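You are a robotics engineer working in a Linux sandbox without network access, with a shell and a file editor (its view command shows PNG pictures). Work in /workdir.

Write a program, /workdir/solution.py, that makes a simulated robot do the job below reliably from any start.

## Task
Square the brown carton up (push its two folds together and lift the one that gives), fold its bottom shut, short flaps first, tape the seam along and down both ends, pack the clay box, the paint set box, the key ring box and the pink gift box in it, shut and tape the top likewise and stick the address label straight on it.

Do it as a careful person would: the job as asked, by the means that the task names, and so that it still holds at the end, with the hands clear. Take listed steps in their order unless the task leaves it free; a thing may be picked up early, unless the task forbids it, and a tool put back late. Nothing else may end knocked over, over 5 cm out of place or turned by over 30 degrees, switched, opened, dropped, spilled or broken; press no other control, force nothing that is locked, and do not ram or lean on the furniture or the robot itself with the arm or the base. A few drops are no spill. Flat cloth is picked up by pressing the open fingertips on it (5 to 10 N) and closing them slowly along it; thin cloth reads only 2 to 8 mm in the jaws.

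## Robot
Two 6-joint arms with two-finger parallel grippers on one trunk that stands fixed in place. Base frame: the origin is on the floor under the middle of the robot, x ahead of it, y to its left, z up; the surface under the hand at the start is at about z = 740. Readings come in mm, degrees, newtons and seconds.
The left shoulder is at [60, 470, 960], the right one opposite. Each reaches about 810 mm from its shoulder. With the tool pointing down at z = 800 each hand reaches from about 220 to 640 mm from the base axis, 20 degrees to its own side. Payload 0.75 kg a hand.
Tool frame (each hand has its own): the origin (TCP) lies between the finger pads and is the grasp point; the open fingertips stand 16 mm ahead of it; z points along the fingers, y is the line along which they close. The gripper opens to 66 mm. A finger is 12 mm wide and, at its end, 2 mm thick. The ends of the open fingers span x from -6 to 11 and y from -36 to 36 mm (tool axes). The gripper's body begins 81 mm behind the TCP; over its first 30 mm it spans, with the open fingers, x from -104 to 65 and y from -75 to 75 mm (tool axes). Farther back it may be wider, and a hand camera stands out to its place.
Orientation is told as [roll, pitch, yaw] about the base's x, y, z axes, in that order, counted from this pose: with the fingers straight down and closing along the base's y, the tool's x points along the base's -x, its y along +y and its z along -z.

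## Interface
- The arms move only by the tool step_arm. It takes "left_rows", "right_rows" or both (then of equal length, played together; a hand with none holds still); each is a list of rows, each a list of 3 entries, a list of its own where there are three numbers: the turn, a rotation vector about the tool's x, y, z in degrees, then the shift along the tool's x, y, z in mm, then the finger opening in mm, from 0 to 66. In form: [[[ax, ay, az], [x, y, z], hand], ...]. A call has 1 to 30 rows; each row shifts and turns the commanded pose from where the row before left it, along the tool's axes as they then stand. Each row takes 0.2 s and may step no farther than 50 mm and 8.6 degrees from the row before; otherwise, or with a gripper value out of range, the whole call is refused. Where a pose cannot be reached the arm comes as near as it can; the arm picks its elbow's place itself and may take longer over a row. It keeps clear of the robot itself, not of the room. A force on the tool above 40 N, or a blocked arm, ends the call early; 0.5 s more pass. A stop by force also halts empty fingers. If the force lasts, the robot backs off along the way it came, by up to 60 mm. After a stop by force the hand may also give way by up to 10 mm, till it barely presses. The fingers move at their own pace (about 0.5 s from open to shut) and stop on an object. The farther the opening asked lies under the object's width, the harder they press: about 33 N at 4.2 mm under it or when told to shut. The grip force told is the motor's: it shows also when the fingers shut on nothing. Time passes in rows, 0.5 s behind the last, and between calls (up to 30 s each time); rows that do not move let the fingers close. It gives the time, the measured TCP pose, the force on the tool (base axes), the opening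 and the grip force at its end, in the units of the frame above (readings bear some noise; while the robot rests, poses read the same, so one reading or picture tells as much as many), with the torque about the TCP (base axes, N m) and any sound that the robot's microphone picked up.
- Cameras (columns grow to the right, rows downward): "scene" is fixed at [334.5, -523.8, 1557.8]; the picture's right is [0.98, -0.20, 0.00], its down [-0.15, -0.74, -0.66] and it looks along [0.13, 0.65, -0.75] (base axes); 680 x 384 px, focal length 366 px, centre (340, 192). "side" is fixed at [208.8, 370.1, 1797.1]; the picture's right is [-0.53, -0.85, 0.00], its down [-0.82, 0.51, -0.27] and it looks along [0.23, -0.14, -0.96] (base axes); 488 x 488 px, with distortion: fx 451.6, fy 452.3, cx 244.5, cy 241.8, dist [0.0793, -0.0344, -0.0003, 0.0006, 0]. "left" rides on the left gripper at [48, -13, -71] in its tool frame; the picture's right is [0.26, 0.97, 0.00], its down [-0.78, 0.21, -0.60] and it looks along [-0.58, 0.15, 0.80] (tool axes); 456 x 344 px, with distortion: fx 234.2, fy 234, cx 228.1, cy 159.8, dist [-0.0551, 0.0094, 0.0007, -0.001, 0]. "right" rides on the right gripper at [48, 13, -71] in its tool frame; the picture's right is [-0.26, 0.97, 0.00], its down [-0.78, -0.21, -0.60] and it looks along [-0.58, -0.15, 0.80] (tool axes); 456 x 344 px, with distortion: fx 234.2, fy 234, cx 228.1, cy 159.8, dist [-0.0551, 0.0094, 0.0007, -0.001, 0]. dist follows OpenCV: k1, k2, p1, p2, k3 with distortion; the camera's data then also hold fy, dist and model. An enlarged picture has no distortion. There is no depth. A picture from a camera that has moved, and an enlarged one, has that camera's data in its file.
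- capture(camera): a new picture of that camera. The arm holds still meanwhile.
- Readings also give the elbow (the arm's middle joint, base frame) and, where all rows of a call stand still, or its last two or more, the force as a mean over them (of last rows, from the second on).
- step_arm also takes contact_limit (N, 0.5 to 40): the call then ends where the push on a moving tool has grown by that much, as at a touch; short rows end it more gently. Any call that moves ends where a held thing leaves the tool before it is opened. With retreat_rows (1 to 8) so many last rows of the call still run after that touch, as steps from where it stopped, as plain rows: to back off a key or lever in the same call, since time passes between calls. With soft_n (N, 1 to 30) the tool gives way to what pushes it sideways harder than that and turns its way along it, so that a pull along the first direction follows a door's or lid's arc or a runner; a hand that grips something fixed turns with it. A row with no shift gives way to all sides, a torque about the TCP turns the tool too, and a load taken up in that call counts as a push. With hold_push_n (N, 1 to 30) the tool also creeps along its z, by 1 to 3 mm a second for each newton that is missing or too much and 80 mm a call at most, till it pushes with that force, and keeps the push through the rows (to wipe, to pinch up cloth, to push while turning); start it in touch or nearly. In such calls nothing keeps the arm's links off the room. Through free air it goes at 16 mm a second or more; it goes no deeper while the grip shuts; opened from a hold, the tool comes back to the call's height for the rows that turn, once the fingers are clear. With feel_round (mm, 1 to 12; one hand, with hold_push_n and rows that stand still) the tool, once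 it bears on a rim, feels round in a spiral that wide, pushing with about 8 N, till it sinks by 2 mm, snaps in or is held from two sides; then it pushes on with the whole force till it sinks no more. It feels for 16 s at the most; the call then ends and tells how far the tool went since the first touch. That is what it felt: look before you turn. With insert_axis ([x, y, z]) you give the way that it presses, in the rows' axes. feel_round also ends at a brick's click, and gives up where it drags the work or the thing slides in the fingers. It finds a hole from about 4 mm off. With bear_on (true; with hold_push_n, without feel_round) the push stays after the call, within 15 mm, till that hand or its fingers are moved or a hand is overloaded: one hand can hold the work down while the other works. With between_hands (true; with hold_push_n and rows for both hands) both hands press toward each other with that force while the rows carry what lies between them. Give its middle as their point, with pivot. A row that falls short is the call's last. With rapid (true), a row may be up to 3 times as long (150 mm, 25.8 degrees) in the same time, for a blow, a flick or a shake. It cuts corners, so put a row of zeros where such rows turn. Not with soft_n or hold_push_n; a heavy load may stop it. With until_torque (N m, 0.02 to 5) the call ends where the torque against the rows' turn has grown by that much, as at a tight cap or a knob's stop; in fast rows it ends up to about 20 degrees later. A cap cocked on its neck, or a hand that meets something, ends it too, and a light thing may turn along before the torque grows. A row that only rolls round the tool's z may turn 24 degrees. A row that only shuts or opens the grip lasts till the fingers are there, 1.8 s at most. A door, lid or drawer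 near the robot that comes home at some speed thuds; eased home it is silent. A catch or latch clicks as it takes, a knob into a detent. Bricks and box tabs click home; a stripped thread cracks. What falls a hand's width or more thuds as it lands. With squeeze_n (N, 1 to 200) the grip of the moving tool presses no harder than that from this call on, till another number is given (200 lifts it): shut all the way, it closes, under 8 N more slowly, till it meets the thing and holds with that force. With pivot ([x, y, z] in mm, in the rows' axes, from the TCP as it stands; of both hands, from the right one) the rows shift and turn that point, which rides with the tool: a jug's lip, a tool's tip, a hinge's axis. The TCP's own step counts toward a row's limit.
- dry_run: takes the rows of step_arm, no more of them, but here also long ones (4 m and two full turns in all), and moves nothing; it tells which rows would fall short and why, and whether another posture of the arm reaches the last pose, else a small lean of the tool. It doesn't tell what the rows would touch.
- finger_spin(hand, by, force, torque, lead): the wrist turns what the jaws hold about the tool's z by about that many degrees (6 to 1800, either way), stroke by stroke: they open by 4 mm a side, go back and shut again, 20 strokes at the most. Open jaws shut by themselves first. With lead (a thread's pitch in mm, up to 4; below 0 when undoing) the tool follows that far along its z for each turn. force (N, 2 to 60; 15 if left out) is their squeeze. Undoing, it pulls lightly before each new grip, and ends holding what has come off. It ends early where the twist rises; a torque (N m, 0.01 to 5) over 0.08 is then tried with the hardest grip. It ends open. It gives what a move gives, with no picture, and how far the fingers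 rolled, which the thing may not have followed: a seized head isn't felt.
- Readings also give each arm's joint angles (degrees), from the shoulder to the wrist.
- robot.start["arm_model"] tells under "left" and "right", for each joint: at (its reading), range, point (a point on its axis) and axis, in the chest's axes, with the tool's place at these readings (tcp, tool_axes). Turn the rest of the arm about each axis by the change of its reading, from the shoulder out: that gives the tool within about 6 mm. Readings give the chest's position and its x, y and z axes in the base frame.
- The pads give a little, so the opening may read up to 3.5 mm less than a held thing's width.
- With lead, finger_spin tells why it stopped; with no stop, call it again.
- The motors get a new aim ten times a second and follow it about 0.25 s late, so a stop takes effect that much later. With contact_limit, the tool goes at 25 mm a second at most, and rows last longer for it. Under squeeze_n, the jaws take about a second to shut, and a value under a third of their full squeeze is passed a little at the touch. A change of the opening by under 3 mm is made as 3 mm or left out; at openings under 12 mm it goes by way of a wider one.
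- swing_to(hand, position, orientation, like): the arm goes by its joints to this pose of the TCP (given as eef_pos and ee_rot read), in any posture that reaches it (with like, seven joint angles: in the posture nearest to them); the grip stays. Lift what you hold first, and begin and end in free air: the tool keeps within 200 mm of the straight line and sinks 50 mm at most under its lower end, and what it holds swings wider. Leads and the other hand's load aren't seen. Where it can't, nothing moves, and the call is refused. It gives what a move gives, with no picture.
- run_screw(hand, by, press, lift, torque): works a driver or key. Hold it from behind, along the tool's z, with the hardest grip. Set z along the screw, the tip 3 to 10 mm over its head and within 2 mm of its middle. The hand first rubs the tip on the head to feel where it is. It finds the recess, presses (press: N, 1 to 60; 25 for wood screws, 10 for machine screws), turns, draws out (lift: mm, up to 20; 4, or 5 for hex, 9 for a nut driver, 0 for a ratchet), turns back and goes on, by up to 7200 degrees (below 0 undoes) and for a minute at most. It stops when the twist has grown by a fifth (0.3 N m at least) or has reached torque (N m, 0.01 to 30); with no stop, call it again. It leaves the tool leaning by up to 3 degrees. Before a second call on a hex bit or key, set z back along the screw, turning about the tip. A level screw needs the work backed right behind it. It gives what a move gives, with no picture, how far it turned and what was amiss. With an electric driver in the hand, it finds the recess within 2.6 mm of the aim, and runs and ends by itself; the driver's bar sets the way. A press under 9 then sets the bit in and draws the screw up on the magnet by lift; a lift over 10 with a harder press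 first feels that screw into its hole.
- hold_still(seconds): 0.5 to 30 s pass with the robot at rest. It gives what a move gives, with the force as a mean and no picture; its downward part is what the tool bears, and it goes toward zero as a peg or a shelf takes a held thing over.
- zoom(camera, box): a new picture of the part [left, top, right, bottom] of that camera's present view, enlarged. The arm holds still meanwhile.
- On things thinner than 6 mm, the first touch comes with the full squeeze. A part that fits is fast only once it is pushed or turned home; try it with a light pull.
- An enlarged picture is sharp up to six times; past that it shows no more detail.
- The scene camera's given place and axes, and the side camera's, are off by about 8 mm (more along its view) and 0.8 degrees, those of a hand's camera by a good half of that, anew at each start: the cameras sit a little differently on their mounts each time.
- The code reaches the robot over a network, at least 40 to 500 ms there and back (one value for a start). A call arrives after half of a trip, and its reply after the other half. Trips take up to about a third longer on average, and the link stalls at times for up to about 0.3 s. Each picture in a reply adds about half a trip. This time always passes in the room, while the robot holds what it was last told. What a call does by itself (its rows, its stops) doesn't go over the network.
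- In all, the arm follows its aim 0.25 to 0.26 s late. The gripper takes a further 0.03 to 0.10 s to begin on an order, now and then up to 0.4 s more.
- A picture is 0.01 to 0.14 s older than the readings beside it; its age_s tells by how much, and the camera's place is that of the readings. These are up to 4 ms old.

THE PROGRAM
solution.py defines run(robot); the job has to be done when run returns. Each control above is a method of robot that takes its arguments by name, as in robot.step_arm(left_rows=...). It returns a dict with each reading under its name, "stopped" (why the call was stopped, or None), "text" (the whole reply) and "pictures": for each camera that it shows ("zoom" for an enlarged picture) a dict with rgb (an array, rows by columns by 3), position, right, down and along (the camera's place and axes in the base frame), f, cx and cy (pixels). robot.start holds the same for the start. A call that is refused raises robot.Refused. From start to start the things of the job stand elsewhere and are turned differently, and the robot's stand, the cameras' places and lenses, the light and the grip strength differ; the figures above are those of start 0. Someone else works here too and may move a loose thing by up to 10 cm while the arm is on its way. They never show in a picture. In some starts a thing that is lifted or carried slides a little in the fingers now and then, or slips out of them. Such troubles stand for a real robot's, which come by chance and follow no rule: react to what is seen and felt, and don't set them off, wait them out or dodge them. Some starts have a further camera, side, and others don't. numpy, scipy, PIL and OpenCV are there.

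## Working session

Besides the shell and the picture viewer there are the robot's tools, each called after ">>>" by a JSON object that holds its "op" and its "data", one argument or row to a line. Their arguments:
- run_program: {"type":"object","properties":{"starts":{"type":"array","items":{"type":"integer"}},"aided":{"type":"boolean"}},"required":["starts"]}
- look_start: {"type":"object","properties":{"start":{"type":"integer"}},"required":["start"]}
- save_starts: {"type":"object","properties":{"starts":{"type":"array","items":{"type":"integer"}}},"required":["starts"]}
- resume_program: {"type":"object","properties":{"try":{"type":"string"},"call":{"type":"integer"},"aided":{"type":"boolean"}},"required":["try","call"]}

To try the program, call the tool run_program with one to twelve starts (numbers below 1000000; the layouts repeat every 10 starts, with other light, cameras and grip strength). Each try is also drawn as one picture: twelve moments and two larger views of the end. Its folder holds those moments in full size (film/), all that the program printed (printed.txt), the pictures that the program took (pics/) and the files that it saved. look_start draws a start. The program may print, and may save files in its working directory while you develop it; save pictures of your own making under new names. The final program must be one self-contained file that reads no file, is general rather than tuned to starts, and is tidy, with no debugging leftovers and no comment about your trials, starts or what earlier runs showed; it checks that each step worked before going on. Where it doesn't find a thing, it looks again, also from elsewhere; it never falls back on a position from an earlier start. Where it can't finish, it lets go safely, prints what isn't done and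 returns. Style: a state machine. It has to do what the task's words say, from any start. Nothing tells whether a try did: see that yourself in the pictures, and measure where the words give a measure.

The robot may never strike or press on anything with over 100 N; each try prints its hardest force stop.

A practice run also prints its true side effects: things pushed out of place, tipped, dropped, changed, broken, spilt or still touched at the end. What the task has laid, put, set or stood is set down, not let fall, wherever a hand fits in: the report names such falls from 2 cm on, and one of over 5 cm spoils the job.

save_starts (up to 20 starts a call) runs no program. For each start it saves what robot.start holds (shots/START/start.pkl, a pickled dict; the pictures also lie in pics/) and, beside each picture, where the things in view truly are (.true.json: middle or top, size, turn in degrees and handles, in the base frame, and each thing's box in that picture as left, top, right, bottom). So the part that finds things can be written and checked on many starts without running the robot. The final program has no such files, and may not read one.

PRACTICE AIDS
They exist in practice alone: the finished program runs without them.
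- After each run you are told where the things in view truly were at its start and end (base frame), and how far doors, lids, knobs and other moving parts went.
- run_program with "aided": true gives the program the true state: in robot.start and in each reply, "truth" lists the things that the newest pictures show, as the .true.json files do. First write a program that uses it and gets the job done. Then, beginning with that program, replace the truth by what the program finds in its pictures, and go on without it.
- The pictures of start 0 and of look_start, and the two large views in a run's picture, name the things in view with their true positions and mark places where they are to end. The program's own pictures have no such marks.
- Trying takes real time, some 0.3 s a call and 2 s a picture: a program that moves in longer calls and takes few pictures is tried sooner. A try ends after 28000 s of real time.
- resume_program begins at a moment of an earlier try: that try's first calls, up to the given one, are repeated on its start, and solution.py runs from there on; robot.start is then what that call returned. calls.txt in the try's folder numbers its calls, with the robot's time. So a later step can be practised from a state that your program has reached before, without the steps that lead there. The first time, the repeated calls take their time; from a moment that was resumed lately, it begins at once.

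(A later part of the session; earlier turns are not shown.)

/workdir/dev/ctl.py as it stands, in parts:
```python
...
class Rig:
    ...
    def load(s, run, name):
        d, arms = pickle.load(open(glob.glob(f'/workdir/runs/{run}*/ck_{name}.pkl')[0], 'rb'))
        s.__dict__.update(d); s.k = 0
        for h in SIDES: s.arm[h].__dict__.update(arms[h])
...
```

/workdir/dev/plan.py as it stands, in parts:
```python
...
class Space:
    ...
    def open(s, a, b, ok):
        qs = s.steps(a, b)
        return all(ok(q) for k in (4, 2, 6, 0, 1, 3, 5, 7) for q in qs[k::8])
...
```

>>> {"op": "run_program", "data": {
  "starts": [60,61,62,63,64,65,66,67,68,69],
  "aided": true
}}

```text
start 60: the program ran to its end; ended at 1371 s after 576 calls; force stops 0; side effects: none; picture: runs/111_start60/film.png
truly, at the start (base frame, mm): brown carton middle [430.0, 100.0, 742.0], turned -90.0 degrees; clay box middle [523.0, 544.0, 765.0], turned 8.0 degrees; brown carton inside top [385.0, 100.0, 818.0], turned -90.0 degrees; paint set box middle [530.0, 464.0, 763.0], turned 1.0 degrees; key ring box middle [538.0, 384.0, 761.0], turned 11.0 degrees; pink gift box middle [546.0, 305.0, 767.0], turned -2.0 degrees; address label middle [469.0, -250.0, 815.0], turned -90.0 degrees; brown carton back bottom flap middle [341.0, -50.0, 751.0], turned to 0.0 degrees (shut 90.0, open 0.0); brown carton right bottom flap middle [345.0, -85.0, 744.0], turned to -0.0 degrees (shut 90.0, open 0.0); order ware board middle [529.0, 424.0, 744.0], turned 5.0 degrees; brown carton front bottom flap middle [341.0, 100.0, 742.0], turned to 0.0 degrees (shut 90.0, open 0.0); brown carton left bottom flap middle [345.0, 135.0, 748.0], turned to 0.0 degrees (shut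 90.0, open 0.0); brown carton back wall middle [430.0, -50.0, 751.0], turned to 178.0 degrees (shut 90.0, open 0.0); brown carton right wall middle [430.0, -85.0, 744.0], turned to 2.0 degrees (shut 90.0, open 0.0); brown carton left wall middle [430.0, 135.0, 748.0], turned to 2.0 degrees (shut 90.0, open 0.0); brown carton back top flap middle [519.0, -50.0, 751.0], turned to 0.0 degrees (shut 90.0, open 0.0)
truly, at the end (base frame, mm): brown carton middle [374.0, -92.0, 792.0], turned 141.0 degrees; address label middle [414.0, -46.0, 845.0], turned -129.0 degrees; brown carton front top flap middle [398.0, -63.0, 843.0], turned to 90.5 degrees (shut 90.0, open 0.0); brown carton back top flap middle [442.0, 1.0, 843.0], turned to 90.6 degrees (shut 90.0, open 0.0); brown carton left top flap middle [477.0, -79.0, 831.0], turned to 102.1 degrees (shut 90.0, open 0.0); brown carton right top flap middle [363.0, 18.0, 831.0], turned to 102.5 degrees (shut 90.0, open 0.0); brown carton left wall middle [507.0, -101.0, 792.0], turned to 87.5 degrees (shut 90.0, open 0.0); brown carton back wall middle [466.0, 31.0, 792.0], turned to 92.5 degrees (shut 90.0, open 0.0); brown carton right wall middle [334.0, 40.0, 792.0], turned to 87.5 degrees (shut 90.0, open 0.0); brown carton front bottom flap middle [398.0, -63.0, 742.0], turned to 90.0 degrees (shut 90.0, open 0.0); label feeder middle [495.0, -250.0, 777.0], turned -90.0 degrees; red tape gun middle [465.0, -405.0, 769.0], turned -1.0 degrees
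truly, parts that move: brown carton back bottom flap turns from 90 (shut) to 0 (open) degrees: 0 at the start, -2.2 to 90.7 on the way, 90 at the end; brown carton right bottom flap turns from 90 (shut) to 0 (open) degrees: -0 at the start, -0.8 to 172 on the way, 89.7 at the end; brown carton front bottom flap turns from 90 (shut) to 0 (open) degrees: 0 at the start, -2.4 to 90.7 on the way, 90 at the end; brown carton left bottom flap turns from 90 (shut) to 0 (open) degrees: 0 at the start, -0.4 to 172 on the way, 89.7 at the end; brown carton back wall turns from 90 (shut) to 0 (open) degrees: 178 at the start, 70.5 to 178 on the way, 92.5 at the end; brown carton right wall turns from 90 (shut) to 0 (open) degrees: 2 at the start, 2 to 109.5 on the way, 87.5 at the end; brown carton left wall turns from 90 (shut) to 0 (open) degrees: 2 at the start, 2 to 109.5 on the way, 87.5 at the end; brown carton back top flap turns from 90 (shut) to 0 (open) degrees: 0 at the start, -112.3 to 90.7 on the way, 90.6 at the end
All done.
ended in press_label

start 61: the program ran to its end; ended at 1230 s after 634 calls; force stops 0; side effects: none; picture: runs/111_start61/film.png
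truly, at the start (base frame, mm): brown carton middle [430.0, 100.0, 742.0], turned -90.0 degrees; clay box middle [464.0, 557.0, 765.0], turned -4.0 degrees; brown carton inside top [385.0, 100.0, 818.0], turned -90.0 degrees; paint set box middle [453.0, 478.0, 763.0], turned -11.0 degrees; key ring box middle [443.0, 399.0, 761.0], turned -1.0 degrees; pink gift box middle [433.0, 319.0, 767.0], turned -14.0 degrees; address label middle [469.0, -250.0, 815.0], turned -90.0 degrees; red tape gun middle [454.0, -405.0, 769.0], turned 0.0 degrees; order ware board middle [443.0, 439.0, 744.0], turned -7.0 degrees; orange t-shirt middle [694.0, -658.0, 772.0], its own corners (two of the hem, then the upper outer ends) [[689.0, -579.0, 741.0], [698.0, -651.0, 741.0], [596.0, -708.0, 741.0], [771.0, -604.0, 741.0]], the middle of its top edge [672.0, -742.0, 745.0], 21% lying open; door lever middle [89.0, 671.0, 1021.0], turned to -0.0 degrees (shut 0.0, open 40.0); label feeder middle [495.0, -250.0, 777.0], turned -90.0 degrees; brown carton left bottom flap middle [345.0, 135.0, 748.0], turned to 0.0 degrees (shut 90.0, open 0.0); brown carton left wall middle [430.0, 135.0, 748.0], turned to 2.0 degrees (shut 90.0, open 0.0); brown carton front bottom flap middle [341.0, 100.0, 742.0], turned to 0.0 degrees (shut 90.0, open 0.0); brown carton left top flap middle [515.0, 135.0, 748.0], turned to 0.0 degrees (shut 90.0, open 0.0)
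truly, at the end (base frame, mm): brown carton middle [379.0, -97.0, 792.0], turned 140.0 degrees; address label middle [415.0, -51.0, 845.0], turned -130.0 degrees; brown carton front top flap middle [403.0, -67.0, 843.0], turned to 90.4 degrees (shut 90.0, open 0.0); brown carton back top flap middle [448.0, -4.0, 843.0], turned to 90.6 degrees (shut 90.0, open 0.0); brown carton left top flap middle [482.0, -84.0, 832.0], turned to 101.3 degrees (shut 90.0, open 0.0); brown carton right top flap middle [369.0, 13.0, 831.0], turned to 102.7 degrees (shut 90.0, open 0.0); brown carton left wall middle [511.0, -107.0, 792.0], turned to 87.5 degrees (shut 90.0, open 0.0); brown carton back wall middle [472.0, 25.0, 792.0], turned to 92.5 degrees (shut 90.0, open 0.0); brown carton right wall middle [340.0, 36.0, 792.0], turned to 87.5 degrees (shut 90.0, open 0.0); label feeder middle [495.0, -250.0, 777.0], turned -90.0 degrees; red tape gun middle [455.0, -407.0, 769.0], turned -1.0 degrees
truly, parts that move: door lever turns from 0 (shut) to 40 (open) degrees: -0 at the start, -0 to -0 on the way, -0 at the end; brown carton left bottom flap turns from 90 (shut) to 0 (open) degrees: 0 at the start, -0.4 to 172 on the way, 89.7 at the end; brown carton left wall turns from 90 (shut) to 0 (open) degrees: 2 at the start, 2 to 109 on the way, 87.5 at the end; brown carton front bottom flap turns from 90 (shut) to 0 (open) degrees: 0 at the start, -1.5 to 90.8 on the way, 90 at the end; brown carton left top flap turns from 90 (shut) to 0 (open) degrees: 0 at the start, 0 to 172 on the way, 101.3 at the end; brown carton front top flap turns from 90 (shut) to 0 (open) degrees: 0 at the start, -119.5 to 90.6 on the way, 90.4 at the end; brown carton back bottom flap turns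 from 90 (shut) to 0 (open) degrees: 0 at the start, -2.6 to 90.8 on the way, 90 at the end; brown carton back wall turns from 90 (shut) to 0 (open) degrees: 178 at the start, 71 to 178 on the way, 92.5 at the end
survey: the pink gift box is not to be seen
survey: the pink gift box is not to be seen
take_box: the pink gift box is not to be seen
All done.
ended in press_label

start 62: the program ran to its end; ended at 1155 s after 561 calls; force stops 0; side effects: none; picture: runs/111_start62/film.png
truly, at the start (base frame, mm): brown carton middle [448.0, 87.0, 742.0], turned -97.0 degrees; clay box middle [449.0, 291.0, 765.0], turned 175.0 degrees; brown carton inside top [404.0, 92.0, 818.0], turned -97.0 degrees; paint set box middle [460.0, 370.0, 763.0], turned 168.0 degrees; key ring box middle [471.0, 449.0, 761.0], turned 178.0 degrees; pink gift box middle [482.0, 528.0, 767.0], turned 165.0 degrees; address label middle [481.0, -255.0, 815.0], turned -96.0 degrees; brown carton back bottom flap middle [342.0, -51.0, 751.0], turned to 0.0 degrees (shut 90.0, open 0.0); brown carton front bottom flap middle [360.0, 98.0, 742.0], turned to 0.0 degrees (shut 90.0, open 0.0); brown carton back wall middle [430.0, -62.0, 751.0], turned to 178.0 degrees (shut 90.0, open 0.0); brown carton left bottom flap middle [368.0, 132.0, 748.0], turned to 0.0 degrees (shut 90.0, open 0.0); order ware board middle [471.0, 409.0, 744.0], turned 172.0 degrees; brown carton left wall middle [452.0, 122.0, 748.0], turned to 2.0 degrees (shut 90.0, open 0.0); door lever middle [89.0, 671.0, 1021.0], turned to -0.0 degrees (shut 0.0, open 40.0); brown carton back top flap middle [518.0, -73.0, 751.0], turned to 0.0 degrees (shut 90.0, open 0.0); brown carton front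 top flap middle [536.0, 76.0, 742.0], turned to 0.0 degrees (shut 90.0, open 0.0)
truly, at the end (base frame, mm): brown carton middle [373.0, -99.0, 792.0], turned 140.0 degrees; address label middle [411.0, -55.0, 845.0], turned -130.0 degrees; brown carton front top flap middle [397.0, -70.0, 843.0], turned to 90.4 degrees (shut 90.0, open 0.0); brown carton back top flap middle [442.0, -6.0, 843.0], turned to 90.6 degrees (shut 90.0, open 0.0); brown carton left top flap middle [476.0, -87.0, 831.0], turned to 101.7 degrees (shut 90.0, open 0.0); brown carton right top flap middle [364.0, 11.0, 831.0], turned to 101.9 degrees (shut 90.0, open 0.0); brown carton left wall middle [505.0, -110.0, 792.0], turned to 87.5 degrees (shut 90.0, open 0.0); brown carton back wall middle [467.0, 23.0, 792.0], turned to 92.5 degrees (shut 90.0, open 0.0); brown carton right wall middle [334.0, 34.0, 792.0], turned to 87.5 degrees (shut 90.0, open 0.0); label feeder middle [507.0, -258.0, 777.0], turned -96.0 degrees; red tape gun middle [456.0, -437.0, 769.0], turned -3.0 degrees
truly, parts that move: brown carton back bottom flap turns from 90 (shut) to 0 (open) degrees: 0 at the start, -3.5 to 90.7 on the way, 90 at the end; brown carton front bottom flap turns from 90 (shut) to 0 (open) degrees: 0 at the start, 0 to 90.7 on the way, 90 at the end; brown carton back wall turns from 90 (shut) to 0 (open) degrees: 178 at the start, 71.5 to 178 on the way, 92.5 at the end; brown carton left bottom flap turns from 90 (shut) to 0 (open) degrees: 0 at the start, -0.2 to 172 on the way, 89.7 at the end; brown carton left wall turns from 90 (shut) to 0 (open) degrees: 2 at the start, 2 to 108.5 on the way, 87.5 at the end; door lever turns from 0 (shut) to 40 (open) degrees: -0 at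 the start, -0 to -0 on the way, -0 at the end; brown carton back top flap turns from 90 (shut) to 0 (open) degrees: 0 at the start, -111.6 to 90.7 on the way, 90.6 at the end; brown carton front top flap turns from 90 (shut) to 0 (open) degrees: 0 at the start, -119.2 to 90.6 on the way, 90.4 at the end
All done.
ended in press_label

start 63: the program ran to its end; ended at 1266 s after 675 calls; force stops 1, the hardest at 40 N; side effects: none; picture: runs/111_start63/film.png
truly, at the start (base frame, mm): brown carton middle [460.0, 106.0, 742.0], turned -106.0 degrees; clay box middle [466.0, 301.0, 765.0], turned -167.0 degrees; brown carton inside top [417.0, 118.0, 818.0], turned -106.0 degrees; paint set box middle [453.0, 380.0, 763.0], turned -174.0 degrees; key ring box middle [439.0, 458.0, 761.0], turned -164.0 degrees; pink gift box middle [425.0, 537.0, 767.0], turned -177.0 degrees; address label middle [423.0, -260.0, 815.0], turned -94.0 degrees; brown carton back bottom flap middle [334.0, -15.0, 751.0], turned to 0.0 degrees (shut 90.0, open 0.0); order ware board middle [450.0, 420.0, 744.0], turned -170.0 degrees; brown carton back wall middle [420.0, -39.0, 751.0], turned to 178.0 degrees (shut 90.0, open 0.0); brown carton front bottom flap middle [374.0, 129.0, 742.0], turned to 0.0 degrees (shut 90.0, open 0.0); brown carton left bottom flap middle [387.0, 162.0, 748.0], turned to 0.0 degrees (shut 90.0, open 0.0); brown carton left wall middle [469.0, 139.0, 748.0], turned to 2.0 degrees (shut 90.0, open 0.0); brown carton back top flap middle [505.0, -63.0, 751.0], turned to 0.0 degrees (shut 90.0, open 0.0); brown carton front top flap middle [545.0, 82.0, 742.0], turned to 0.0 degrees (shut 90.0, open 0.0); brown carton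 left top flap middle [551.0, 117.0, 748.0], turned to 0.0 degrees (shut 90.0, open 0.0)
truly, at the end (base frame, mm): brown carton middle [378.0, -105.0, 792.0], turned 141.0 degrees; address label middle [414.0, -63.0, 845.0], turned -129.0 degrees; brown carton front top flap middle [402.0, -75.0, 843.0], turned to 90.5 degrees (shut 90.0, open 0.0); brown carton back top flap middle [445.0, -11.0, 843.0], turned to 90.6 degrees (shut 90.0, open 0.0); brown carton left top flap middle [480.0, -91.0, 832.0], turned to 101.1 degrees (shut 90.0, open 0.0); brown carton right top flap middle [366.0, 5.0, 831.0], turned to 101.6 degrees (shut 90.0, open 0.0); brown carton left wall middle [511.0, -113.0, 792.0], turned to 87.4 degrees (shut 90.0, open 0.0); brown carton back wall middle [469.0, 19.0, 792.0], turned to 92.6 degrees (shut 90.0, open 0.0); brown carton right wall middle [336.0, 27.0, 792.0], turned to 87.4 degrees (shut 90.0, open 0.0); label feeder middle [449.0, -262.0, 777.0], turned -94.0 degrees; red tape gun middle [470.0, -416.0, 769.0], turned -3.0 degrees
truly, parts that move: brown carton back bottom flap turns from 90 (shut) to 0 (open) degrees: 0 at the start, -2.3 to 90.8 on the way, 90 at the end; brown carton back wall turns from 90 (shut) to 0 (open) degrees: 178 at the start, 71.7 to 178 on the way, 92.6 at the end; brown carton front bottom flap turns from 90 (shut) to 0 (open) degrees: 0 at the start, -1.5 to 90.8 on the way, 90 at the end; brown carton left bottom flap turns from 90 (shut) to 0 (open) degrees: 0 at the start, -0.8 to 172 on the way, 89.7 at the end; brown carton left wall turns from 90 (shut) to 0 (open) degrees: 2 at the start, 2 to 108.3 on the way, 87.4 at the end; brown carton back top flap turns from 90 (shut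) to 0 (open) degrees: 0 at the start, -114.8 to 90.7 on the way, 90.6 at the end; brown carton front top flap turns from 90 (shut) to 0 (open) degrees: 0 at the start, -120.8 to 90.6 on the way, 90.5 at the end; brown carton left top flap turns from 90 (shut) to 0 (open) degrees: 0 at the start, 0 to 172 on the way, 101.1 at the end
take_box: stopped in row 6 (left hand): the held thing left the tool; the commanded pose is now the measured one
shut: stopped in row 9 (left hand): the force on the tool passed its limit at 40 N (the readings are from after the stop); the commanded pose is now the measured one
fetch_gun: stopped in row 12 (right hand): the held thing left the tool; the commanded pose is now the measured one
All done.
ended in press_label

start 64: the program ran to its end; ended at 1072 s after 588 calls; force stops 0; side effects: none; picture: runs/111_start64/film.png
truly, at the start (base frame, mm): brown carton middle [430.0, 100.0, 742.0], turned -90.0 degrees; clay box middle [341.0, 411.0, 765.0], turned 111.0 degrees; brown carton inside top [385.0, 100.0, 818.0], turned -90.0 degrees; paint set box middle [417.0, 436.0, 763.0], turned 104.0 degrees; key ring box middle [493.0, 461.0, 761.0], turned 114.0 degrees; pink gift box middle [568.0, 487.0, 767.0], turned 101.0 degrees; address label middle [469.0, -250.0, 815.0], turned -90.0 degrees; order ware board middle [456.0, 444.0, 744.0], turned 108.0 degrees; red tape gun middle [454.0, -405.0, 769.0], turned 0.0 degrees; door lever middle [89.0, 671.0, 1021.0], turned to -0.0 degrees (shut 0.0, open 40.0); orange t-shirt middle [694.0, -658.0, 772.0], its own corners (two of the hem, then the upper outer ends) [[689.0, -579.0, 741.0], [698.0, -651.0, 741.0], [596.0, -708.0, 741.0], [771.0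, -604.0, 741.0]], the middle of its top edge [672.0, -742.0, 745.0], 21% lying open; label feeder middle [495.0, -250.0, 777.0], turned -90.0 degrees; brown carton left bottom flap middle [345.0, 135.0, 748.0], turned to 0.0 degrees (shut 90.0, open 0.0); brown carton left wall middle [430.0, 135.0, 748.0], turned to 2.0 degrees (shut 90.0, open 0.0); brown carton left top flap middle [515.0, 135.0, 748.0], turned to 0.0 degrees (shut 90.0, open 0.0); carton leaflet middle [755.0, 350.0, 873.0], turned -90.0 degrees
truly, at the end (base frame, mm): brown carton middle [430.0, -7.0, 792.0], turned 129.0 degrees; clay box middle [513.0, 65.0, 763.0], turned 128.0 degrees; brown carton inside top [490.0, 41.0, 748.0], turned 129.0 degrees; paint set box middle [464.0, 22.0, 761.0], turned 130.0 degrees; key ring box middle [470.0, 26.0, 787.0], turned 130.0 degrees; pink gift box middle [509.0, 66.0, 797.0], turned 39.0 degrees; address label middle [469.0, -250.0, 815.0], turned -90.0 degrees; brown carton front top flap middle [445.0, 6.0, 876.0], turned to 31.0 degrees (shut 90.0, open 0.0); brown carton back top flap middle [540.0, 90.0, 881.0], turned to 10.4 degrees (shut 90.0, open 0.0); brown carton right top flap middle [443.0, 103.0, 833.0], turned to 99.3 degrees (shut 90.0, open 0.0); brown carton left top flap middle [533.0, -15.0, 833.0], turned to 99.2 degrees (shut 90.0, open 0.0); brown carton right wall middle [418.0, 131.0, 792.0], turned to 87.4 degrees (shut 90.0, open 0.0); brown carton back wall middle [546.0, 95.0, 792.0], turned to 92.6 degrees (shut 90.0, open 0.0); brown carton left wall middle [558.0, -43.0, 792.0], turned to 87.4 degrees (shut 90.0, open 0.0); brown carton right bottom flap middle [443.0, 102.0, 746.0], turned to 89.8 degrees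 (shut 90.0, open 0.0); label feeder middle [495.0, -250.0, 777.0], turned -90.0 degrees
truly, parts that move: door lever turns from 0 (shut) to 40 (open) degrees: -0 at the start, -0 to -0 on the way, -0 at the end; brown carton left bottom flap turns from 90 (shut) to 0 (open) degrees: 0 at the start, -0.4 to 172 on the way, 89.8 at the end; brown carton left wall turns from 90 (shut) to 0 (open) degrees: 2 at the start, 2 to 109.6 on the way, 87.4 at the end; brown carton left top flap turns from 90 (shut) to 0 (open) degrees: 0 at the start, 0 to 172 on the way, 99.2 at the end; brown carton front bottom flap turns from 90 (shut) to 0 (open) degrees: 0 at the start, -1.5 to 90.7 on the way, 90.1 at the end; brown carton front top flap turns from 90 (shut) to 0 (open) degrees: 0 at the start, -118.5 to 90.5 on the way, 31 at the end; brown carton back bottom flap turns from 90 (shut) to 0 (open) degrees: 0 at the start, -4.8 to 90.7 on the way, 90.3 at the end; brown carton back wall turns from 90 (shut) to 0 (open) degrees: 178 at the start, 70.4 to 178 on the way, 92.6 at the end
inspect_tape: the tape has gaps
shut: the long flaps do not go down
recover: out of reach
realign: the left hand cannot reach [591. 134. 854.]
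realign: the left hand cannot reach [592. 133. 854.]
realign: the left hand cannot reach [592. 133. 854.]
realign: the left hand cannot reach [592. 133. 854.]
realign: the left hand cannot reach [592. 133. 854.]
ended in recover

start 65: the program ran to its end; ended at 1051 s after 575 calls; force stops 0; side effects: none; picture: runs/111_start65/film.png
truly, at the start (base frame, mm): brown carton middle [480.0, 100.0, 742.0], turned -90.0 degrees; clay box middle [462.0, 573.0, 765.0], turned 0.0 degrees; brown carton inside top [435.0, 100.0, 818.0], turned -90.0 degrees; paint set box middle [458.0, 494.0, 763.0], turned -7.0 degrees; key ring box middle [454.0, 414.0, 761.0], turned 3.0 degrees; pink gift box middle [451.0, 334.0, 767.0], turned -10.0 degrees; address label middle [519.0, -250.0, 815.0], turned -90.0 degrees; brown carton back bottom flap middle [391.0, -50.0, 751.0], turned to 0.0 degrees (shut 90.0, open 0.0); order ware board middle [451.0, 454.0, 744.0], turned -3.0 degrees; brown carton front bottom flap middle [391.0, 100.0, 742.0], turned to 0.0 degrees (shut 90.0, open 0.0); brown carton left bottom flap middle [395.0, 135.0, 748.0], turned to 0.0 degrees (shut 90.0, open 0.0); brown carton back wall middle [480.0, -50.0, 751.0], turned to 178.0 degrees (shut 90.0, open 0.0); brown carton right wall middle [480.0, -85.0, 744.0], turned to 2.0 degrees (shut 90.0, open 0.0); brown carton left wall middle [480.0, 135.0, 748.0], turned to 2.0 degrees (shut 90.0, open 0.0); door lever middle [139.0, 671.0, 1021.0], turned to -0.0 degrees (shut 0.0, open 40.0); brown carton back top flap middle [569.0, -50.0, 751.0], turned to 0.0 degrees (shut 90.0, open 0.0)
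truly, at the end (base frame, mm): brown carton middle [376.0, -73.0, 792.0], turned 142.0 degrees; address label middle [409.0, -25.0, 845.0], turned -129.0 degrees; brown carton front top flap middle [399.0, -43.0, 843.0], turned to 90.5 degrees (shut 90.0, open 0.0); brown carton back top flap middle [442.0, 22.0, 843.0], turned to 90.6 degrees (shut 90.0, open 0.0); brown carton left top flap middle [478.0, -58.0, 833.0], turned to 99.5 degrees (shut 90.0, open 0.0); brown carton right top flap middle [362.0, 36.0, 831.0], turned to 102.0 degrees (shut 90.0, open 0.0); brown carton left wall middle [509.0, -80.0, 792.0], turned to 87.5 degrees (shut 90.0, open 0.0); brown carton back wall middle [465.0, 52.0, 792.0], turned to 92.5 degrees (shut 90.0, open 0.0); brown carton right wall middle [332.0, 58.0, 792.0], turned to 87.5 degrees (shut 90.0, open 0.0); label feeder middle [545.0, -250.0, 777.0], turned -90.0 degrees; red tape gun middle [497.0, -406.0, 769.0], turned -3.0 degrees
truly, parts that move: brown carton back bottom flap turns from 90 (shut) to 0 (open) degrees: 0 at the start, -4.1 to 90.7 on the way, 90 at the end; brown carton front bottom flap turns from 90 (shut) to 0 (open) degrees: 0 at the start, -4.6 to 90.7 on the way, 90 at the end; brown carton left bottom flap turns from 90 (shut) to 0 (open) degrees: 0 at the start, -1.2 to 172 on the way, 89.7 at the end; brown carton back wall turns from 90 (shut) to 0 (open) degrees: 178 at the start, 69 to 178 on the way, 92.5 at the end; brown carton right wall turns from 90 (shut) to 0 (open) degrees: 2 at the start, 2 to 111 on the way, 87.5 at the end; brown carton left wall turns from 90 (shut) to 0 (open) degrees: 2 at the start, 2 to 111 on the way, 87.5 at the end; door lever turns from 0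 (shut) to 40 (open) degrees: -0 at the start, -0 to -0 on the way, -0 at the end; brown carton back top flap turns from 90 (shut) to 0 (open) degrees: 0 at the start, -110 to 90.7 on the way, 90.6 at the end
All done.
ended in press_label

start 66: the program ran to its end; ended at 1275 s after 664 calls; force stops 0; side effects: none; picture: runs/111_start66/film.png
truly, at the start (base frame, mm): brown carton middle [430.0, 100.0, 742.0], turned -90.0 degrees; clay box middle [434.0, 284.0, 765.0], turned 179.0 degrees; brown carton inside top [385.0, 100.0, 818.0], turned -90.0 degrees; paint set box middle [439.0, 364.0, 763.0], turned 172.0 degrees; key ring box middle [445.0, 444.0, 761.0], turned -178.0 degrees; pink gift box middle [451.0, 524.0, 767.0], turned 169.0 degrees; address label middle [469.0, -250.0, 815.0], turned -90.0 degrees; order ware board middle [447.0, 404.0, 744.0], turned 176.0 degrees; brown carton back bottom flap middle [341.0, -50.0, 751.0], turned to 0.0 degrees (shut 90.0, open 0.0); brown carton back wall middle [430.0, -50.0, 751.0], turned to 178.0 degrees (shut 90.0, open 0.0); brown carton right wall middle [430.0, -85.0, 744.0], turned to 2.0 degrees (shut 90.0, open 0.0); brown carton front bottom flap middle [341.0, 100.0, 742.0], turned to 0.0 degrees (shut 90.0, open 0.0); brown carton left bottom flap middle [345.0, 135.0, 748.0], turned to 0.0 degrees (shut 90.0, open 0.0); brown carton back top flap middle [519.0, -50.0, 751.0], turned to 0.0 degrees (shut 90.0, open 0.0); brown carton left wall middle [430.0, 135.0, 748.0], turned to 2.0 degrees (shut 90.0, open 0.0); brown carton right top flap middle [515.0, -85.0, 744.0], turned to -0.0 degrees (shut 90.0, open 0.0)
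truly, at the end (base frame, mm): brown carton middle [376.0, -91.0, 792.0], turned 140.0 degrees; address label middle [414.0, -45.0, 845.0], turned -130.0 degrees; brown carton front top flap middle [401.0, -62.0, 843.0], turned to 90.5 degrees (shut 90.0, open 0.0); brown carton back top flap middle [446.0, 1.0, 843.0], turned to 90.7 degrees (shut 90.0, open 0.0); brown carton left top flap middle [480.0, -79.0, 831.0], turned to 101.6 degrees (shut 90.0, open 0.0); brown carton right top flap middle [367.0, 18.0, 830.0], turned to 103.4 degrees (shut 90.0, open 0.0); brown carton left wall middle [509.0, -102.0, 792.0], turned to 87.9 degrees (shut 90.0, open 0.0); brown carton back wall middle [470.0, 30.0, 792.0], turned to 92.1 degrees (shut 90.0, open 0.0); brown carton right wall middle [337.0, 41.0, 792.0], turned to 87.9 degrees (shut 90.0, open 0.0); brown carton front bottom flap middle [401.0, -62.0, 742.0], turned to 90.0 degrees (shut 90.0, open 0.0); label feeder middle [495.0, -250.0, 777.0], turned -90.0 degrees; red tape gun middle [457.0, -409.0, 769.0], turned -1.0 degrees
truly, parts that move: brown carton back bottom flap turns from 90 (shut) to 0 (open) degrees: 0 at the start, -2.4 to 90.7 on the way, 90 at the end; brown carton back wall turns from 90 (shut) to 0 (open) degrees: 178 at the start, 71.6 to 178 on the way, 92.1 at the end; brown carton right wall turns from 90 (shut) to 0 (open) degrees: 2 at the start, 2 to 108.4 on the way, 87.9 at the end; brown carton front bottom flap turns from 90 (shut) to 0 (open) degrees: 0 at the start, -1.5 to 90.8 on the way, 90 at the end; brown carton left bottom flap turns from 90 (shut) to 0 (open) degrees: 0 at the start, -1.4 to 172 on the way, 89.7 at the end; brown carton back top flap turns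 from 90 (shut) to 0 (open) degrees: 0 at the start, -112 to 90.8 on the way, 90.7 at the end; brown carton left wall turns from 90 (shut) to 0 (open) degrees: 2 at the start, 2 to 108.4 on the way, 87.9 at the end; brown carton right top flap turns from 90 (shut) to 0 (open) degrees: -0 at the start, -0 to 172 on the way, 103.4 at the end
tape_seam: the tape gun is not to be seen in the hand
inspect_tape: the tape has gaps
All done.
ended in press_label

start 67: the program ran to its end; ended at 1333 s after 594 calls; force stops 0; side effects: none; picture: runs/111_start67/film.png
truly, at the start (base frame, mm): brown carton middle [449.0, 87.0, 742.0], turned -80.0 degrees; clay box middle [425.0, 521.0, 765.0], turned 31.0 degrees; brown carton inside top [405.0, 80.0, 818.0], turned -80.0 degrees; paint set box middle [463.0, 450.0, 763.0], turned 24.0 degrees; key ring box middle [502.0, 380.0, 761.0], turned 34.0 degrees; pink gift box middle [540.0, 310.0, 767.0], turned 21.0 degrees; address label middle [440.0, -253.0, 815.0], turned -91.0 degrees; brown carton back bottom flap middle [388.0, -76.0, 751.0], turned to 0.0 degrees (shut 90.0, open 0.0); brown carton front bottom flap middle [362.0, 72.0, 742.0], turned to 0.0 degrees (shut 90.0, open 0.0); brown carton back wall middle [475.0, -60.0, 751.0], turned to 178.0 degrees (shut 90.0, open 0.0); brown carton left bottom flap middle [359.0, 107.0, 748.0], turned to 0.0 degrees (shut 90.0, open 0.0); brown carton left wall middle [443.0, 122.0, 748.0], turned to 2.0 degrees (shut 90.0, open 0.0); order ware board middle [478.0, 413.0, 744.0], turned 28.0 degrees; brown carton back top flap middle [563.0, -45.0, 751.0], turned to 0.0 degrees (shut 90.0, open 0.0); label feeder middle [466.0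, -253.0, 777.0], turned -91.0 degrees; brown carton front top flap middle [537.0, 103.0, 742.0], turned to 0.0 degrees (shut 90.0, open 0.0)
truly, at the end (base frame, mm): brown carton middle [377.0, -94.0, 792.0], turned 140.0 degrees; address label middle [417.0, -52.0, 845.0], turned -131.0 degrees; brown carton front top flap middle [402.0, -65.0, 843.0], turned to 90.4 degrees (shut 90.0, open 0.0); brown carton back top flap middle [447.0, -3.0, 843.0], turned to 90.6 degrees (shut 90.0, open 0.0); brown carton left top flap middle [481.0, -84.0, 831.0], turned to 102.1 degrees (shut 90.0, open 0.0); brown carton right top flap middle [369.0, 15.0, 831.0], turned to 102.3 degrees (shut 90.0, open 0.0); brown carton left wall middle [510.0, -107.0, 792.0], turned to 87.6 degrees (shut 90.0, open 0.0); brown carton back wall middle [472.0, 26.0, 792.0], turned to 92.4 degrees (shut 90.0, open 0.0); brown carton right wall middle [340.0, 39.0, 792.0], turned to 87.6 degrees (shut 90.0, open 0.0); label feeder middle [466.0, -253.0, 777.0], turned -91.0 degrees; red tape gun middle [470.0, -420.0, 769.0], turned -4.0 degrees
truly, parts that move: brown carton back bottom flap turns from 90 (shut) to 0 (open) degrees: 0 at the start, -2.2 to 90.7 on the way, 90 at the end; brown carton front bottom flap turns from 90 (shut) to 0 (open) degrees: 0 at the start, -4.3 to 90.6 on the way, 90 at the end; brown carton back wall turns from 90 (shut) to 0 (open) degrees: 178 at the start, 72.2 to 178 on the way, 92.4 at the end; brown carton left bottom flap turns from 90 (shut) to 0 (open) degrees: 0 at the start, -0.2 to 172 on the way, 89.7 at the end; brown carton left wall turns from 90 (shut) to 0 (open) degrees: 2 at the start, 2 to 107.8 on the way, 87.6 at the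 end; brown carton back top flap turns from 90 (shut) to 0 (open) degrees: 0 at the start, -114.8 to 90.7 on the way, 90.6 at the end; brown carton front top flap turns from 90 (shut) to 0 (open) degrees: 0 at the start, -118.7 to 90.6 on the way, 90.4 at the end; door lever turns from 0 (shut) to 40 (open) degrees: -0 at the start, -0 to -0 on the way, -0 at the end
shut: a long flap has not folded
All done.
ended in press_label

start 68: the program ran to its end; ended at 8 s after 6 calls; force stops 0; side effects: none; picture: runs/111_start68/film.png
truly, at the start (base frame, mm): brown carton middle [380.0, 100.0, 742.0], turned -90.0 degrees; clay box middle [383.0, 292.0, 765.0], turned 176.0 degrees; brown carton inside top [335.0, 100.0, 818.0], turned -90.0 degrees; paint set box middle [392.0, 372.0, 763.0], turned 169.0 degrees; key ring box middle [402.0, 451.0, 761.0], turned 179.0 degrees; pink gift box middle [412.0, 531.0, 767.0], turned 166.0 degrees; address label middle [419.0, -250.0, 815.0], turned -90.0 degrees; brown carton back wall middle [380.0, -50.0, 751.0], turned to 178.0 degrees (shut 90.0, open 0.0); brown carton back bottom flap middle [291.0, -50.0, 751.0], turned to 0.0 degrees (shut 90.0, open 0.0); brown carton front bottom flap middle [291.0, 100.0, 742.0], turned to 0.0 degrees (shut 90.0, open 0.0); brown carton left wall middle [380.0, 135.0, 748.0], turned to 2.0 degrees (shut 90.0, open 0.0); brown carton left bottom flap middle [295.0, 135.0, 748.0], turned to 0.0 degrees (shut 90.0, open 0.0); brown carton back top flap middle [469.0, -50.0, 751.0], turned to 0.0 degrees (shut 90.0, open 0.0); brown carton front top flap middle [469.0, 100.0, 742.0], turned to 0.0 degrees (shut 90.0, open 0.0); brown carton left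 top flap middle [465.0, 135.0, 748.0], turned to 0.0 degrees (shut 90.0, open 0.0); order ware board middle [402.0, 411.0, 744.0], turned 173.0 degrees
truly, at the end (base frame, mm): brown carton middle [380.0, 100.0, 742.0], turned -90.0 degrees; clay box middle [383.0, 292.0, 765.0], turned 176.0 degrees; brown carton inside top [335.0, 100.0, 818.0], turned -90.0 degrees; paint set box middle [392.0, 372.0, 763.0], turned 169.0 degrees; key ring box middle [402.0, 451.0, 761.0], turned 179.0 degrees; pink gift box middle [412.0, 531.0, 767.0], turned 166.0 degrees; address label middle [419.0, -250.0, 815.0], turned -90.0 degrees; brown carton back wall middle [380.0, -50.0, 751.0], turned to 178.0 degrees (shut 90.0, open 0.0); brown carton back bottom flap middle [291.0, -50.0, 751.0], turned to 0.0 degrees (shut 90.0, open 0.0); brown carton front bottom flap middle [291.0, 100.0, 742.0], turned to 0.0 degrees (shut 90.0, open 0.0); brown carton left wall middle [380.0, 135.0, 748.0], turned to 2.0 degrees (shut 90.0, open 0.0); brown carton left bottom flap middle [295.0, 135.0, 748.0], turned to 0.0 degrees (shut 90.0, open 0.0); brown carton back top flap middle [469.0, -50.0, 751.0], turned to 0.0 degrees (shut 90.0, open 0.0); brown carton front top flap middle [469.0, 100.0, 742.0], turned to 0.0 degrees (shut 90.0, open 0.0); brown carton left top flap middle [465.0, 135.0, 748.0], turned to 0.0 degrees (shut 90.0, open 0.0); order ware board middle [402.0, 411.0, 744.0], turned 173.0 degrees
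truly, parts that move: brown carton back wall turns from 90 (shut) to 0 (open) degrees: 178 at the start, 178 to 178 on the way, 178 at the end; brown carton back bottom flap turns from 90 (shut) to 0 (open) degrees: 0 at the start, 0 to 0 on the way, 0 at the end; brown carton front bottom flap turns from 90 (shut) to 0 (open) degrees: 0 at the start, 0 to 0 on the way, 0 at the end; brown carton left wall turns from 90 (shut) to 0 (open) degrees: 2 at the start, 2 to 2 on the way, 2 at the end; brown carton left bottom flap turns from 90 (shut) to 0 (open) degrees: 0 at the start, 0 to 0 on the way, 0 at the end; brown carton back top flap turns from 90 (shut) to 0 (open) degrees: 0 at the start, 0 to 0 on the way, 0 at the end; brown carton front top flap turns from 90 (shut) to 0 (open) degrees: 0 at the start, 0 to 0 on the way, 0 at the end; brown carton left top flap turns from 90 (shut) to 0 (open) degrees: 0 at the start, 0 to 0 on the way, 0 at the end
calibrate: no free way for the right arm
recover: the right hand cannot reach [353.   7. 977.]
recover: the right hand cannot reach [353.   7. 977.]
recover: the right hand cannot reach [353.   7. 977.]
recover: the right hand cannot reach [353.   7. 977.]
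recover: the right hand cannot reach [353.   7. 977.]
Not done: square the carton up; shut and tape its bottom; pack the boxes; shut and tape its top; stick the label on
ended in recover

start 69: the program ran to its end; ended at 1164 s after 573 calls; force stops 5, the hardest at 62 N; side effects: none; picture: runs/111_start69/film.png
truly, at the start (base frame, mm): brown carton middle [430.0, 100.0, 742.0], turned -90.0 degrees; clay box middle [344.0, 476.0, 765.0], turned 67.0 degrees; brown carton inside top [385.0, 100.0, 818.0], turned -90.0 degrees; paint set box middle [415.0, 441.0, 763.0], turned 60.0 degrees; key ring box middle [487.0, 406.0, 761.0], turned 70.0 degrees; pink gift box middle [559.0, 371.0, 767.0], turned 57.0 degrees; address label middle [469.0, -250.0, 815.0], turned -90.0 degrees; brown carton back bottom flap middle [341.0, -50.0, 751.0], turned to 0.0 degrees (shut 90.0, open 0.0); brown carton back wall middle [430.0, -50.0, 751.0], turned to 178.0 degrees (shut 90.0, open 0.0); brown carton right bottom flap middle [345.0, -85.0, 744.0], turned to -0.0 degrees (shut 90.0, open 0.0); brown carton front bottom flap middle [341.0, 100.0, 742.0], turned to 0.0 degrees (shut 90.0, open 0.0); order ware board middle [449.0, 419.0, 744.0], turned 64.0 degrees; brown carton left bottom flap middle [345.0, 135.0, 748.0], turned to 0.0 degrees (shut 90.0, open 0.0); brown carton back top flap middle [519.0, -50.0, 751.0], turned to 0.0 degrees (shut 90.0, open 0.0); brown carton left wall middle [430.0, 135.0, 748.0], turned to 2.0 degrees (shut 90.0, open 0.0); brown carton front top flap middle [519.0, 100.0, 742.0], turned to 0.0 degrees (shut 90.0, open 0.0)
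truly, at the end (base frame, mm): brown carton middle [370.0, -80.0, 792.0], turned 141.0 degrees; clay box middle [440.0, -2.0, 763.0], turned -39.0 degrees; brown carton inside top [418.0, -20.0, 748.0], turned 141.0 degrees; paint set box middle [399.0, -54.0, 761.0], turned -40.0 degrees; key ring box middle [404.0, -49.0, 787.0], turned 141.0 degrees; pink gift box middle [437.0, -4.0, 797.0], turned 53.0 degrees; address label middle [469.0, -250.0, 815.0], turned -90.0 degrees; door lever middle [89.0, 671.0, 1021.0], turned to -0.0 degrees (shut 0.0, open 40.0); red tape gun middle [467.0, -408.0, 769.0], turned 1.0 degrees; order ware board middle [449.0, 419.0, 744.0], turned 64.0 degrees; label feeder middle [495.0, -250.0, 777.0], turned -90.0 degrees; brown carton front top flap middle [361.0, -92.0, 878.0], turned to -24.1 degrees (shut 90.0, open 0.0); brown carton back top flap middle [475.0, 61.0, 874.0], turned to -35.1 degrees (shut 90.0, open 0.0)
truly, parts that move: brown carton back bottom flap turns from 90 (shut) to 0 (open) degrees: 0 at the start, -3.1 to 90.9 on the way, 90 at the end; brown carton back wall turns from 90 (shut) to 0 (open) degrees: 178 at the start, 70.9 to 178 on the way, 92.6 at the end; brown carton right bottom flap turns from 90 (shut) to 0 (open) degrees: -0 at the start, -0.1 to 172 on the way, 89.7 at the end; brown carton front bottom flap turns from 90 (shut) to 0 (open) degrees: 0 at the start, 0 to 90.9 on the way, 90 at the end; brown carton left bottom flap turns from 90 (shut) to 0 (open) degrees: 0 at the start, -0.3 to 172 on the way, 89.7 at the end; brown carton back top flap turns from 90 (shut) to 0 (open) degrees: 0 at the start, -114.2 to 53.9 on the way, -35.1 at the end; brown carton left wall turns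 from 90 (shut) to 0 (open) degrees: 2 at the start, 2 to 109.1 on the way, 87.4 at the end; brown carton front top flap turns from 90 (shut) to 0 (open) degrees: 0 at the start, -121.2 to 34.8 on the way, -24.1 at the end
take_box: stopped in row 6 (left hand): the held thing left the tool; the commanded pose is now the measured one
shut: the long flaps do not go down
shut: stopped in row 5 (right hand): the force on the tool passed its limit at 48 N (the readings are from after the stop); the commanded pose is now the measured one
shut: stopped in row 4 (right hand): the force on the tool passed its limit at 44 N (the readings are from after the stop); the commanded pose is now the measured one
shut: stopped in row 2 (right hand): the force on the tool passed its limit at 62 N (the readings are from after the stop); the commanded pose is now the measured one
shut: stopped in row 5 (right hand): the force on the tool passed its limit at 52 N (the readings are from after the stop); the commanded pose is now the measured one
Not done: shut and tape its top; stick the label on
ended in recover
```

```bash
cd /workdir; cat runs/111_start68/log.txt | cut -c1-200 | head -20; python - <<'EOF'
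import pickle
st=pickle.load(open('/workdir/runs/111_start68/start.pkl','rb'))
for k in st:
    if k.startswith(('left_','right_')) and ('pos' in k or 'rot' in k or 'joint' in k): print(k,st[k])
EOF
awk '/STATE put_box/{n++} n>=4' runs/111_start69/log.txt | cut -c1-200 | head -70
```

```text
0 STATE calibrate t 0 tries 0
3 FAILED calibrate Unreachable('no free way for the right arm') 
3 STATE recover t 2.9 tries 0
3   L1931 r e[-0.8 -1.2  1.5] o66.0 F[-2 -2 -1] q[ 14 111]
3 FAILED recover Unreachable('the right hand cannot reach [353.   7. 977.]') 
3 STATE recover t 2.9 tries 1
3   L1931 r e[-0.8 -1.2  1.5] o66.0 F[-2 -2 -1] q[ 14 111]
3 FAILED recover Unreachable('the right hand cannot reach [353.   7. 977.]') 
3 STATE recover t 2.9 tries 2
3   L1931 r e[-0.8 -1.2  1.5] o66.0 F[-2 -2 -1] q[ 14 111]
3 FAILED recover Unreachable('the right hand cannot reach [353.   7. 977.]') 
3 STATE recover t 2.9 tries 3
3   L1931 r e[-0.8 -1.2  1.5] o66.0 F[-2 -2 -1] q[ 14 111]
3 FAILED recover Unreachable('the right hand cannot reach [353.   7. 977.]') 
3 STATE recover t 2.9 tries 4
3   L1931 r e[-0.8 -1.2  1.5] o66.0 F[-2 -2 -1] q[ 14 111]
3 FAILED recover Unreachable('the right hand cannot reach [353.   7. 977.]') 
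4   L0 l e[-2.3  0.4  2.4] o66.0 F[ 6 -2  3] q[108  89]
4   L0 r e[-0.  -0.1  2.5] o66.0 F[1 1 0] q[ 14 111]
5 END C[380.0, 100.0, 742.0] y-90.0 t0 clay box[383.0, 292.0, 765.0] y176.0 t0 paint set[392.0, 372.0, 763.0] y169.0 t0 key ring [402.0, 451.0, 761.0] y179.0 t0 pink gift[412.0, 531.0, 767.0] y166.0 t
left_eef_pos [406.6, 410.2, 1059.1]
left_ee_rot [0.2, 0.8, -0.1]
left_joint angles [9.8, -0.9, 0.0, 91.3, -0.1, 90.5, 9.7]
right_eef_pos [352.4, 6.9, 977.1]
right_ee_rot [-1.4, 0.8, 0.2]
right_joint angles [58.5, 55.7, 0.0, 15.4, 0.0, 110.5, 58.2]
389 STATE put_box t 812.9 tries 0
391   L1826 l e[-0.4 -3.   4.3] o50.0 F[ 1 -1  3] q[75 56]
392   L1828 l e[-0.7 -2.2  3.7] o50.0 F[0 1 3] q[77 52]
393   L1833 l e[-2.9 -3.6  2.8] o58.1 F[-2  3  3] q[77 52]
394   L1834 l e[-2.  -3.3  0. ] o58.1 F[ 1 -3 -5] q[64 73]
398    fit 3 [383.7  31.9 140.2  92.9  -0.6 -59.4   1.  -63.3] doubt [0.3 0.3 0.2 0.3] share 0.75 369
398    truth C[335.0, -32.0, 792.0] y140.0 t90 Btf=-58 ftf=-62 rw=87 Bw=92 rbf=90
398 STATE take_box t 827.8 tries 0
398 STATE true_up t 827.8 tries 0
404    fit 4 [383.6  32.  140.3  92.7   1.7 -59.1   0.4 -63.2] doubt [0.3 0.2 0.1 0.2] share 0.77 487
404    truth C[335.0, -32.0, 792.0] y140.0 t90 ftf=-62 Btf=-58 rw=87 Bw=92 lw=87 rbf=90 fbf=90
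404 STATE crease t 834.3 tries 0
407   L1495 l e[ 2.4 -4.8  4.5] o66.1 F[ 0 -1  6] q[87 67] r e[2.1 2.5 5.8] o65.8 F[1 1 6] q[65 48]
408   L1496 l e[ 0.2 -3.5  2.1] o6.6 F[ 3 -8  0] q[89 66] r e[ 9.6 -6.2  1.5] o7.3 F[5 1 6] q[66 48]
409   L1498 l e[-2.3  1.   2.3] o6.6 F[-10  17   2] q[64 78] r e[ 5.1 -2.8  2. ] o7.0 F[11  7  1] q[71 46]
410   L1501 l e[ 0.2 -3.7  2.2] o66.1 F[  6 -12   0] q[77 67] r e[-2.5  0.7 -1.5] o65.8 F[10  9 -3] q[89 28]
410 STATE shut t 858.2 tries 0
416    fit 4 [423.9 -36.8 139.8  93.7 100.  -59.2 100.  -62.7] doubt [0.2 0.2 0.1 0.2] share 0.91 486
416    truth C[374.0, -100.0, 792.0] y140.0 t90 ftf=-62 Btf=-58 rtf=102 ltf=102 rw=87 Bw=92 lw=87 rbf=89
419   L1539 l e[ 0.2 -2.5  3.8] o0.0 F[-14   8   0] q[55 63] r e[-1.4  1.6 -3. ] o0.0 F[-5 -3  1] q[129  33]
420   L1540 l e[3.3 0.2 2. ] o0.0 F[18 -8 -2] q[55 62] r e[-1.7 -2.6 -2.4] o0.0 F[-9 -8  2] q[123  35]
422   L1544 l e[-16.3 -20.6  28.9] o0.0 F[-9  5 28] q[55 61] r e[ 9.2  0.7 23. ] o0.0 F[-10 -15  32] q[108  26]
422 FAILED shut Trouble('the long flaps do not go down') 
422 STATE recover t 885.6 tries 0
423   L1931 r e[ -1.6  -2.8 -10. ] o19.9 F[0 0 4] q[109  25]
424   L1931 r e[-0.1 -1.2 -1.3] o19.9 F[ 2  1 -5] q[108  26]
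425   L1931 r e[-0.4 -0.3 -0.6] o19.9 F[ 7  6 -5] q[112  28]
426   L1931 r e[ 0.   2.2 -0.9] o19.9 F[ 7  7 -4] q[114  31]
427   L1931 r e[-0.6  1.  -1.5] o19.9 F[ 8  6 -4] q[116  34]
428   L1931 l e[-12.9 -17.4  13.2] o15.4 F[-9  2 16] q[55 60]
429   L1931 l e[ -7.9 -11.5  13. ] o19.2 F[  8 -11  -1] q[55 61]
430   L1931 l e[ 1.  -4.   3.4] o19.9 F[ 14 -10  -5] q[57 64]
431   L1931 l e[-0.5 -4.3  1.3] o19.9 F[ 12 -10  -4] q[59 67]
433 STATE shut t 911.2 tries 1
439    fit 4 [477.4  17.8 137.2  93.6 100.   56.9 100.   91.9] doubt [0.2 0.3 0.2 0.2] share 0.53 243
439    truth C[426.0, -45.0, 792.0] y137.0 t90 ftf=-5 Btf=3 rtf=102 rw=87 ltf=101 Bw=92 rbf=89 lw=87
439 STATE realign t 916.9 tries 0
444   L1520 l e[14.5  1.8 31.5] o0.0 F[ 6  1 10] q[63 65] r e[ 0.3 -1.5 -1.9] o66.1 F[-5 -5  4] q[117 -35]
445   L1520 l e[  3.8 -10.8  32.1] o0.0 F[13  2 10] q[64 64] r e[ 0.4 -0.4 -0.1] o66.1 F[-6 -7  4] q[116 -34]
446   L1521 l e[  5.6 -11.2  30.6] o0.0 F[ 7  4 18] q[81 54] r e[3.3 1.1 3.4] o66.1 F[-1  1  4] q[132 -45]
447   L1523 l e[ -2.1 -10.   14.6] o0.0 F[-4  0  1] q[80 56] r e[ 0.3  0.9 -0.9] o66.1 F[ 4  4 -8] q[139 -48]
448   L1523 l e[-2.3 -7.2  0. ] o0.0 F[ 2 -2 -5] q[78 60] r e[1.5 0.1 1.4] o66.1 F[ 5  5 -5] q[148 -49]
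448 STATE shut t 944.4 tries 1
456    fit 4 [452.1 -41.7 147.8  93.8 100.   56.9 100.   92.4] doubt [0.2 0.3 0.3 0.2] share 0.57 256
456    truth C[412.0, -112.0, 792.0] y147.0 t90 ftf=-5 Btf=-35 rtf=102 ltf=101 rw=87 Bw=92 lw=87 rbf=89
456 STATE realign t 957.3 tries 0
460 !! step_arm Stopped stopped in row 10 (right hand): the force on the tool passed its limit at 40 N (the readings are from after the stop); the commanded pose is now the measured one [('l', array([
463   L1520 l e[ 4.8  6.4 -4.1] o0.0 F[-2  3  3] q[81 47] r e[-2.5  1.2 -0.4] o66.1 F[-4 -4  5] q[126 -45]
464   L1520 l e[-4.7 -2.4 -3.8] o0.0 F[8 3 0] q[82 47] r e[-1.8  0.4 -0.9] o66.1 F[-8 -7  5] q[125 -44]
465   L1521 l e[-2.9 -1.8 -1.1] o0.0 F[4 4 1] q[83 53] r e[-1.4  0.8 -0.5] o66.1 F[-5 -6  4] q[132 -44]
466   L1523 l e[-3.1 -0.8 -4.5] o0.0 F[ 1 -2 -7] q[82 55] r e[0.  1.  1.4] o66.1 F[ 4  5 -9] q[139 -48]
467   L1523 l e[-1.  -0.1 -4.4] o0.0 F[ 1 -2 -6] q[79 60] r e[2.5 0.6 0.4] o66.1 F[ 6  4 -7] q[147 -49]
467 STATE shut t 986.4 tries 1
476    fit 4 [413.3 -26.5 141.9  93.8 100.   60.3 100.   92.1] doubt [0.2 0.3 0.2 0.2] share 0.49 278
482    fit 8 [413.3 -26.1 141.9  93.9 100.   65.1 106.4  92.4] doubt [0.1 0.2 0.2 0.1] share 0.47 562
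488    fit 12 [413.3 -26.1 141.8  93.9 100.   71.5 106.7  92.4] doubt [0.1 0.2 0.1 0.1] share 0.46 779
488    truth C[366.0, -91.0, 792.0] y142.0 t90 Btf=-21 ftf=-22 ltf=101 rtf=102 Bw=92 lw=87 rw=87
491   L1539 l e[0.8 2.2 0.1] o0.0 F[-10   8   1] q[65 57] r e[-1.   0.4 -1.2] o0.0 F[-7 -6  1] q[103  31]
492   L1540 l e[ 0.  -0.6  2.4] o0.0 F[ 1 -1  4] q[66 56] r e[1.8 2.1 7.7] o0.0 F[ 0 -1 14] q[105  29]
493 !! step_arm Stopped stopped in row 5 (right hand): the force on the tool passed its limit at 48 N (the readings are from after the stop); the commanded pose is now the measured one [('l', array([4
493   L1544 l e[0. 0. 0.] o0.0 F[10 -6  1] q[66 56] r e[0. 0. 0.] o0.0 F[-2 -1  3] q[105  28]
493 FAILED shut Stopped('stopped in row 5 (right hand): the force on the tool passed its limit at 48 N (the readings are from after the stop); the commanded pose is now the measured one') 
493 STATE recover t 1029.2 tries 0
494   L1931 r e[ 0.9 -0.9  1.5] o18.9 F[-5 -3  3] q[105  28]
495   L1931 r e[ 0.7 -0.7 -5.4] o19.9 F[ 1  1 -7] q[105  28]
496   L1931 r e[-0.7  1.8 -1.4] o19.9 F[ 7  7 -4] q[108  31]
497   L1931 l e[-3.2 -2.1  0.6] o19.9 F[-4  3 -1] q[66 56]
498   L1931 l e[-5.5 -4.3 -0.7] o19.9 F[ 7 -7 -4] q[65 56]
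499   L1931 l e[-4.7 -3.2 -1.1] o19.9 F[10 -8 -3] q[68 59]
503 STATE shut t 1048.3 tries 2
```

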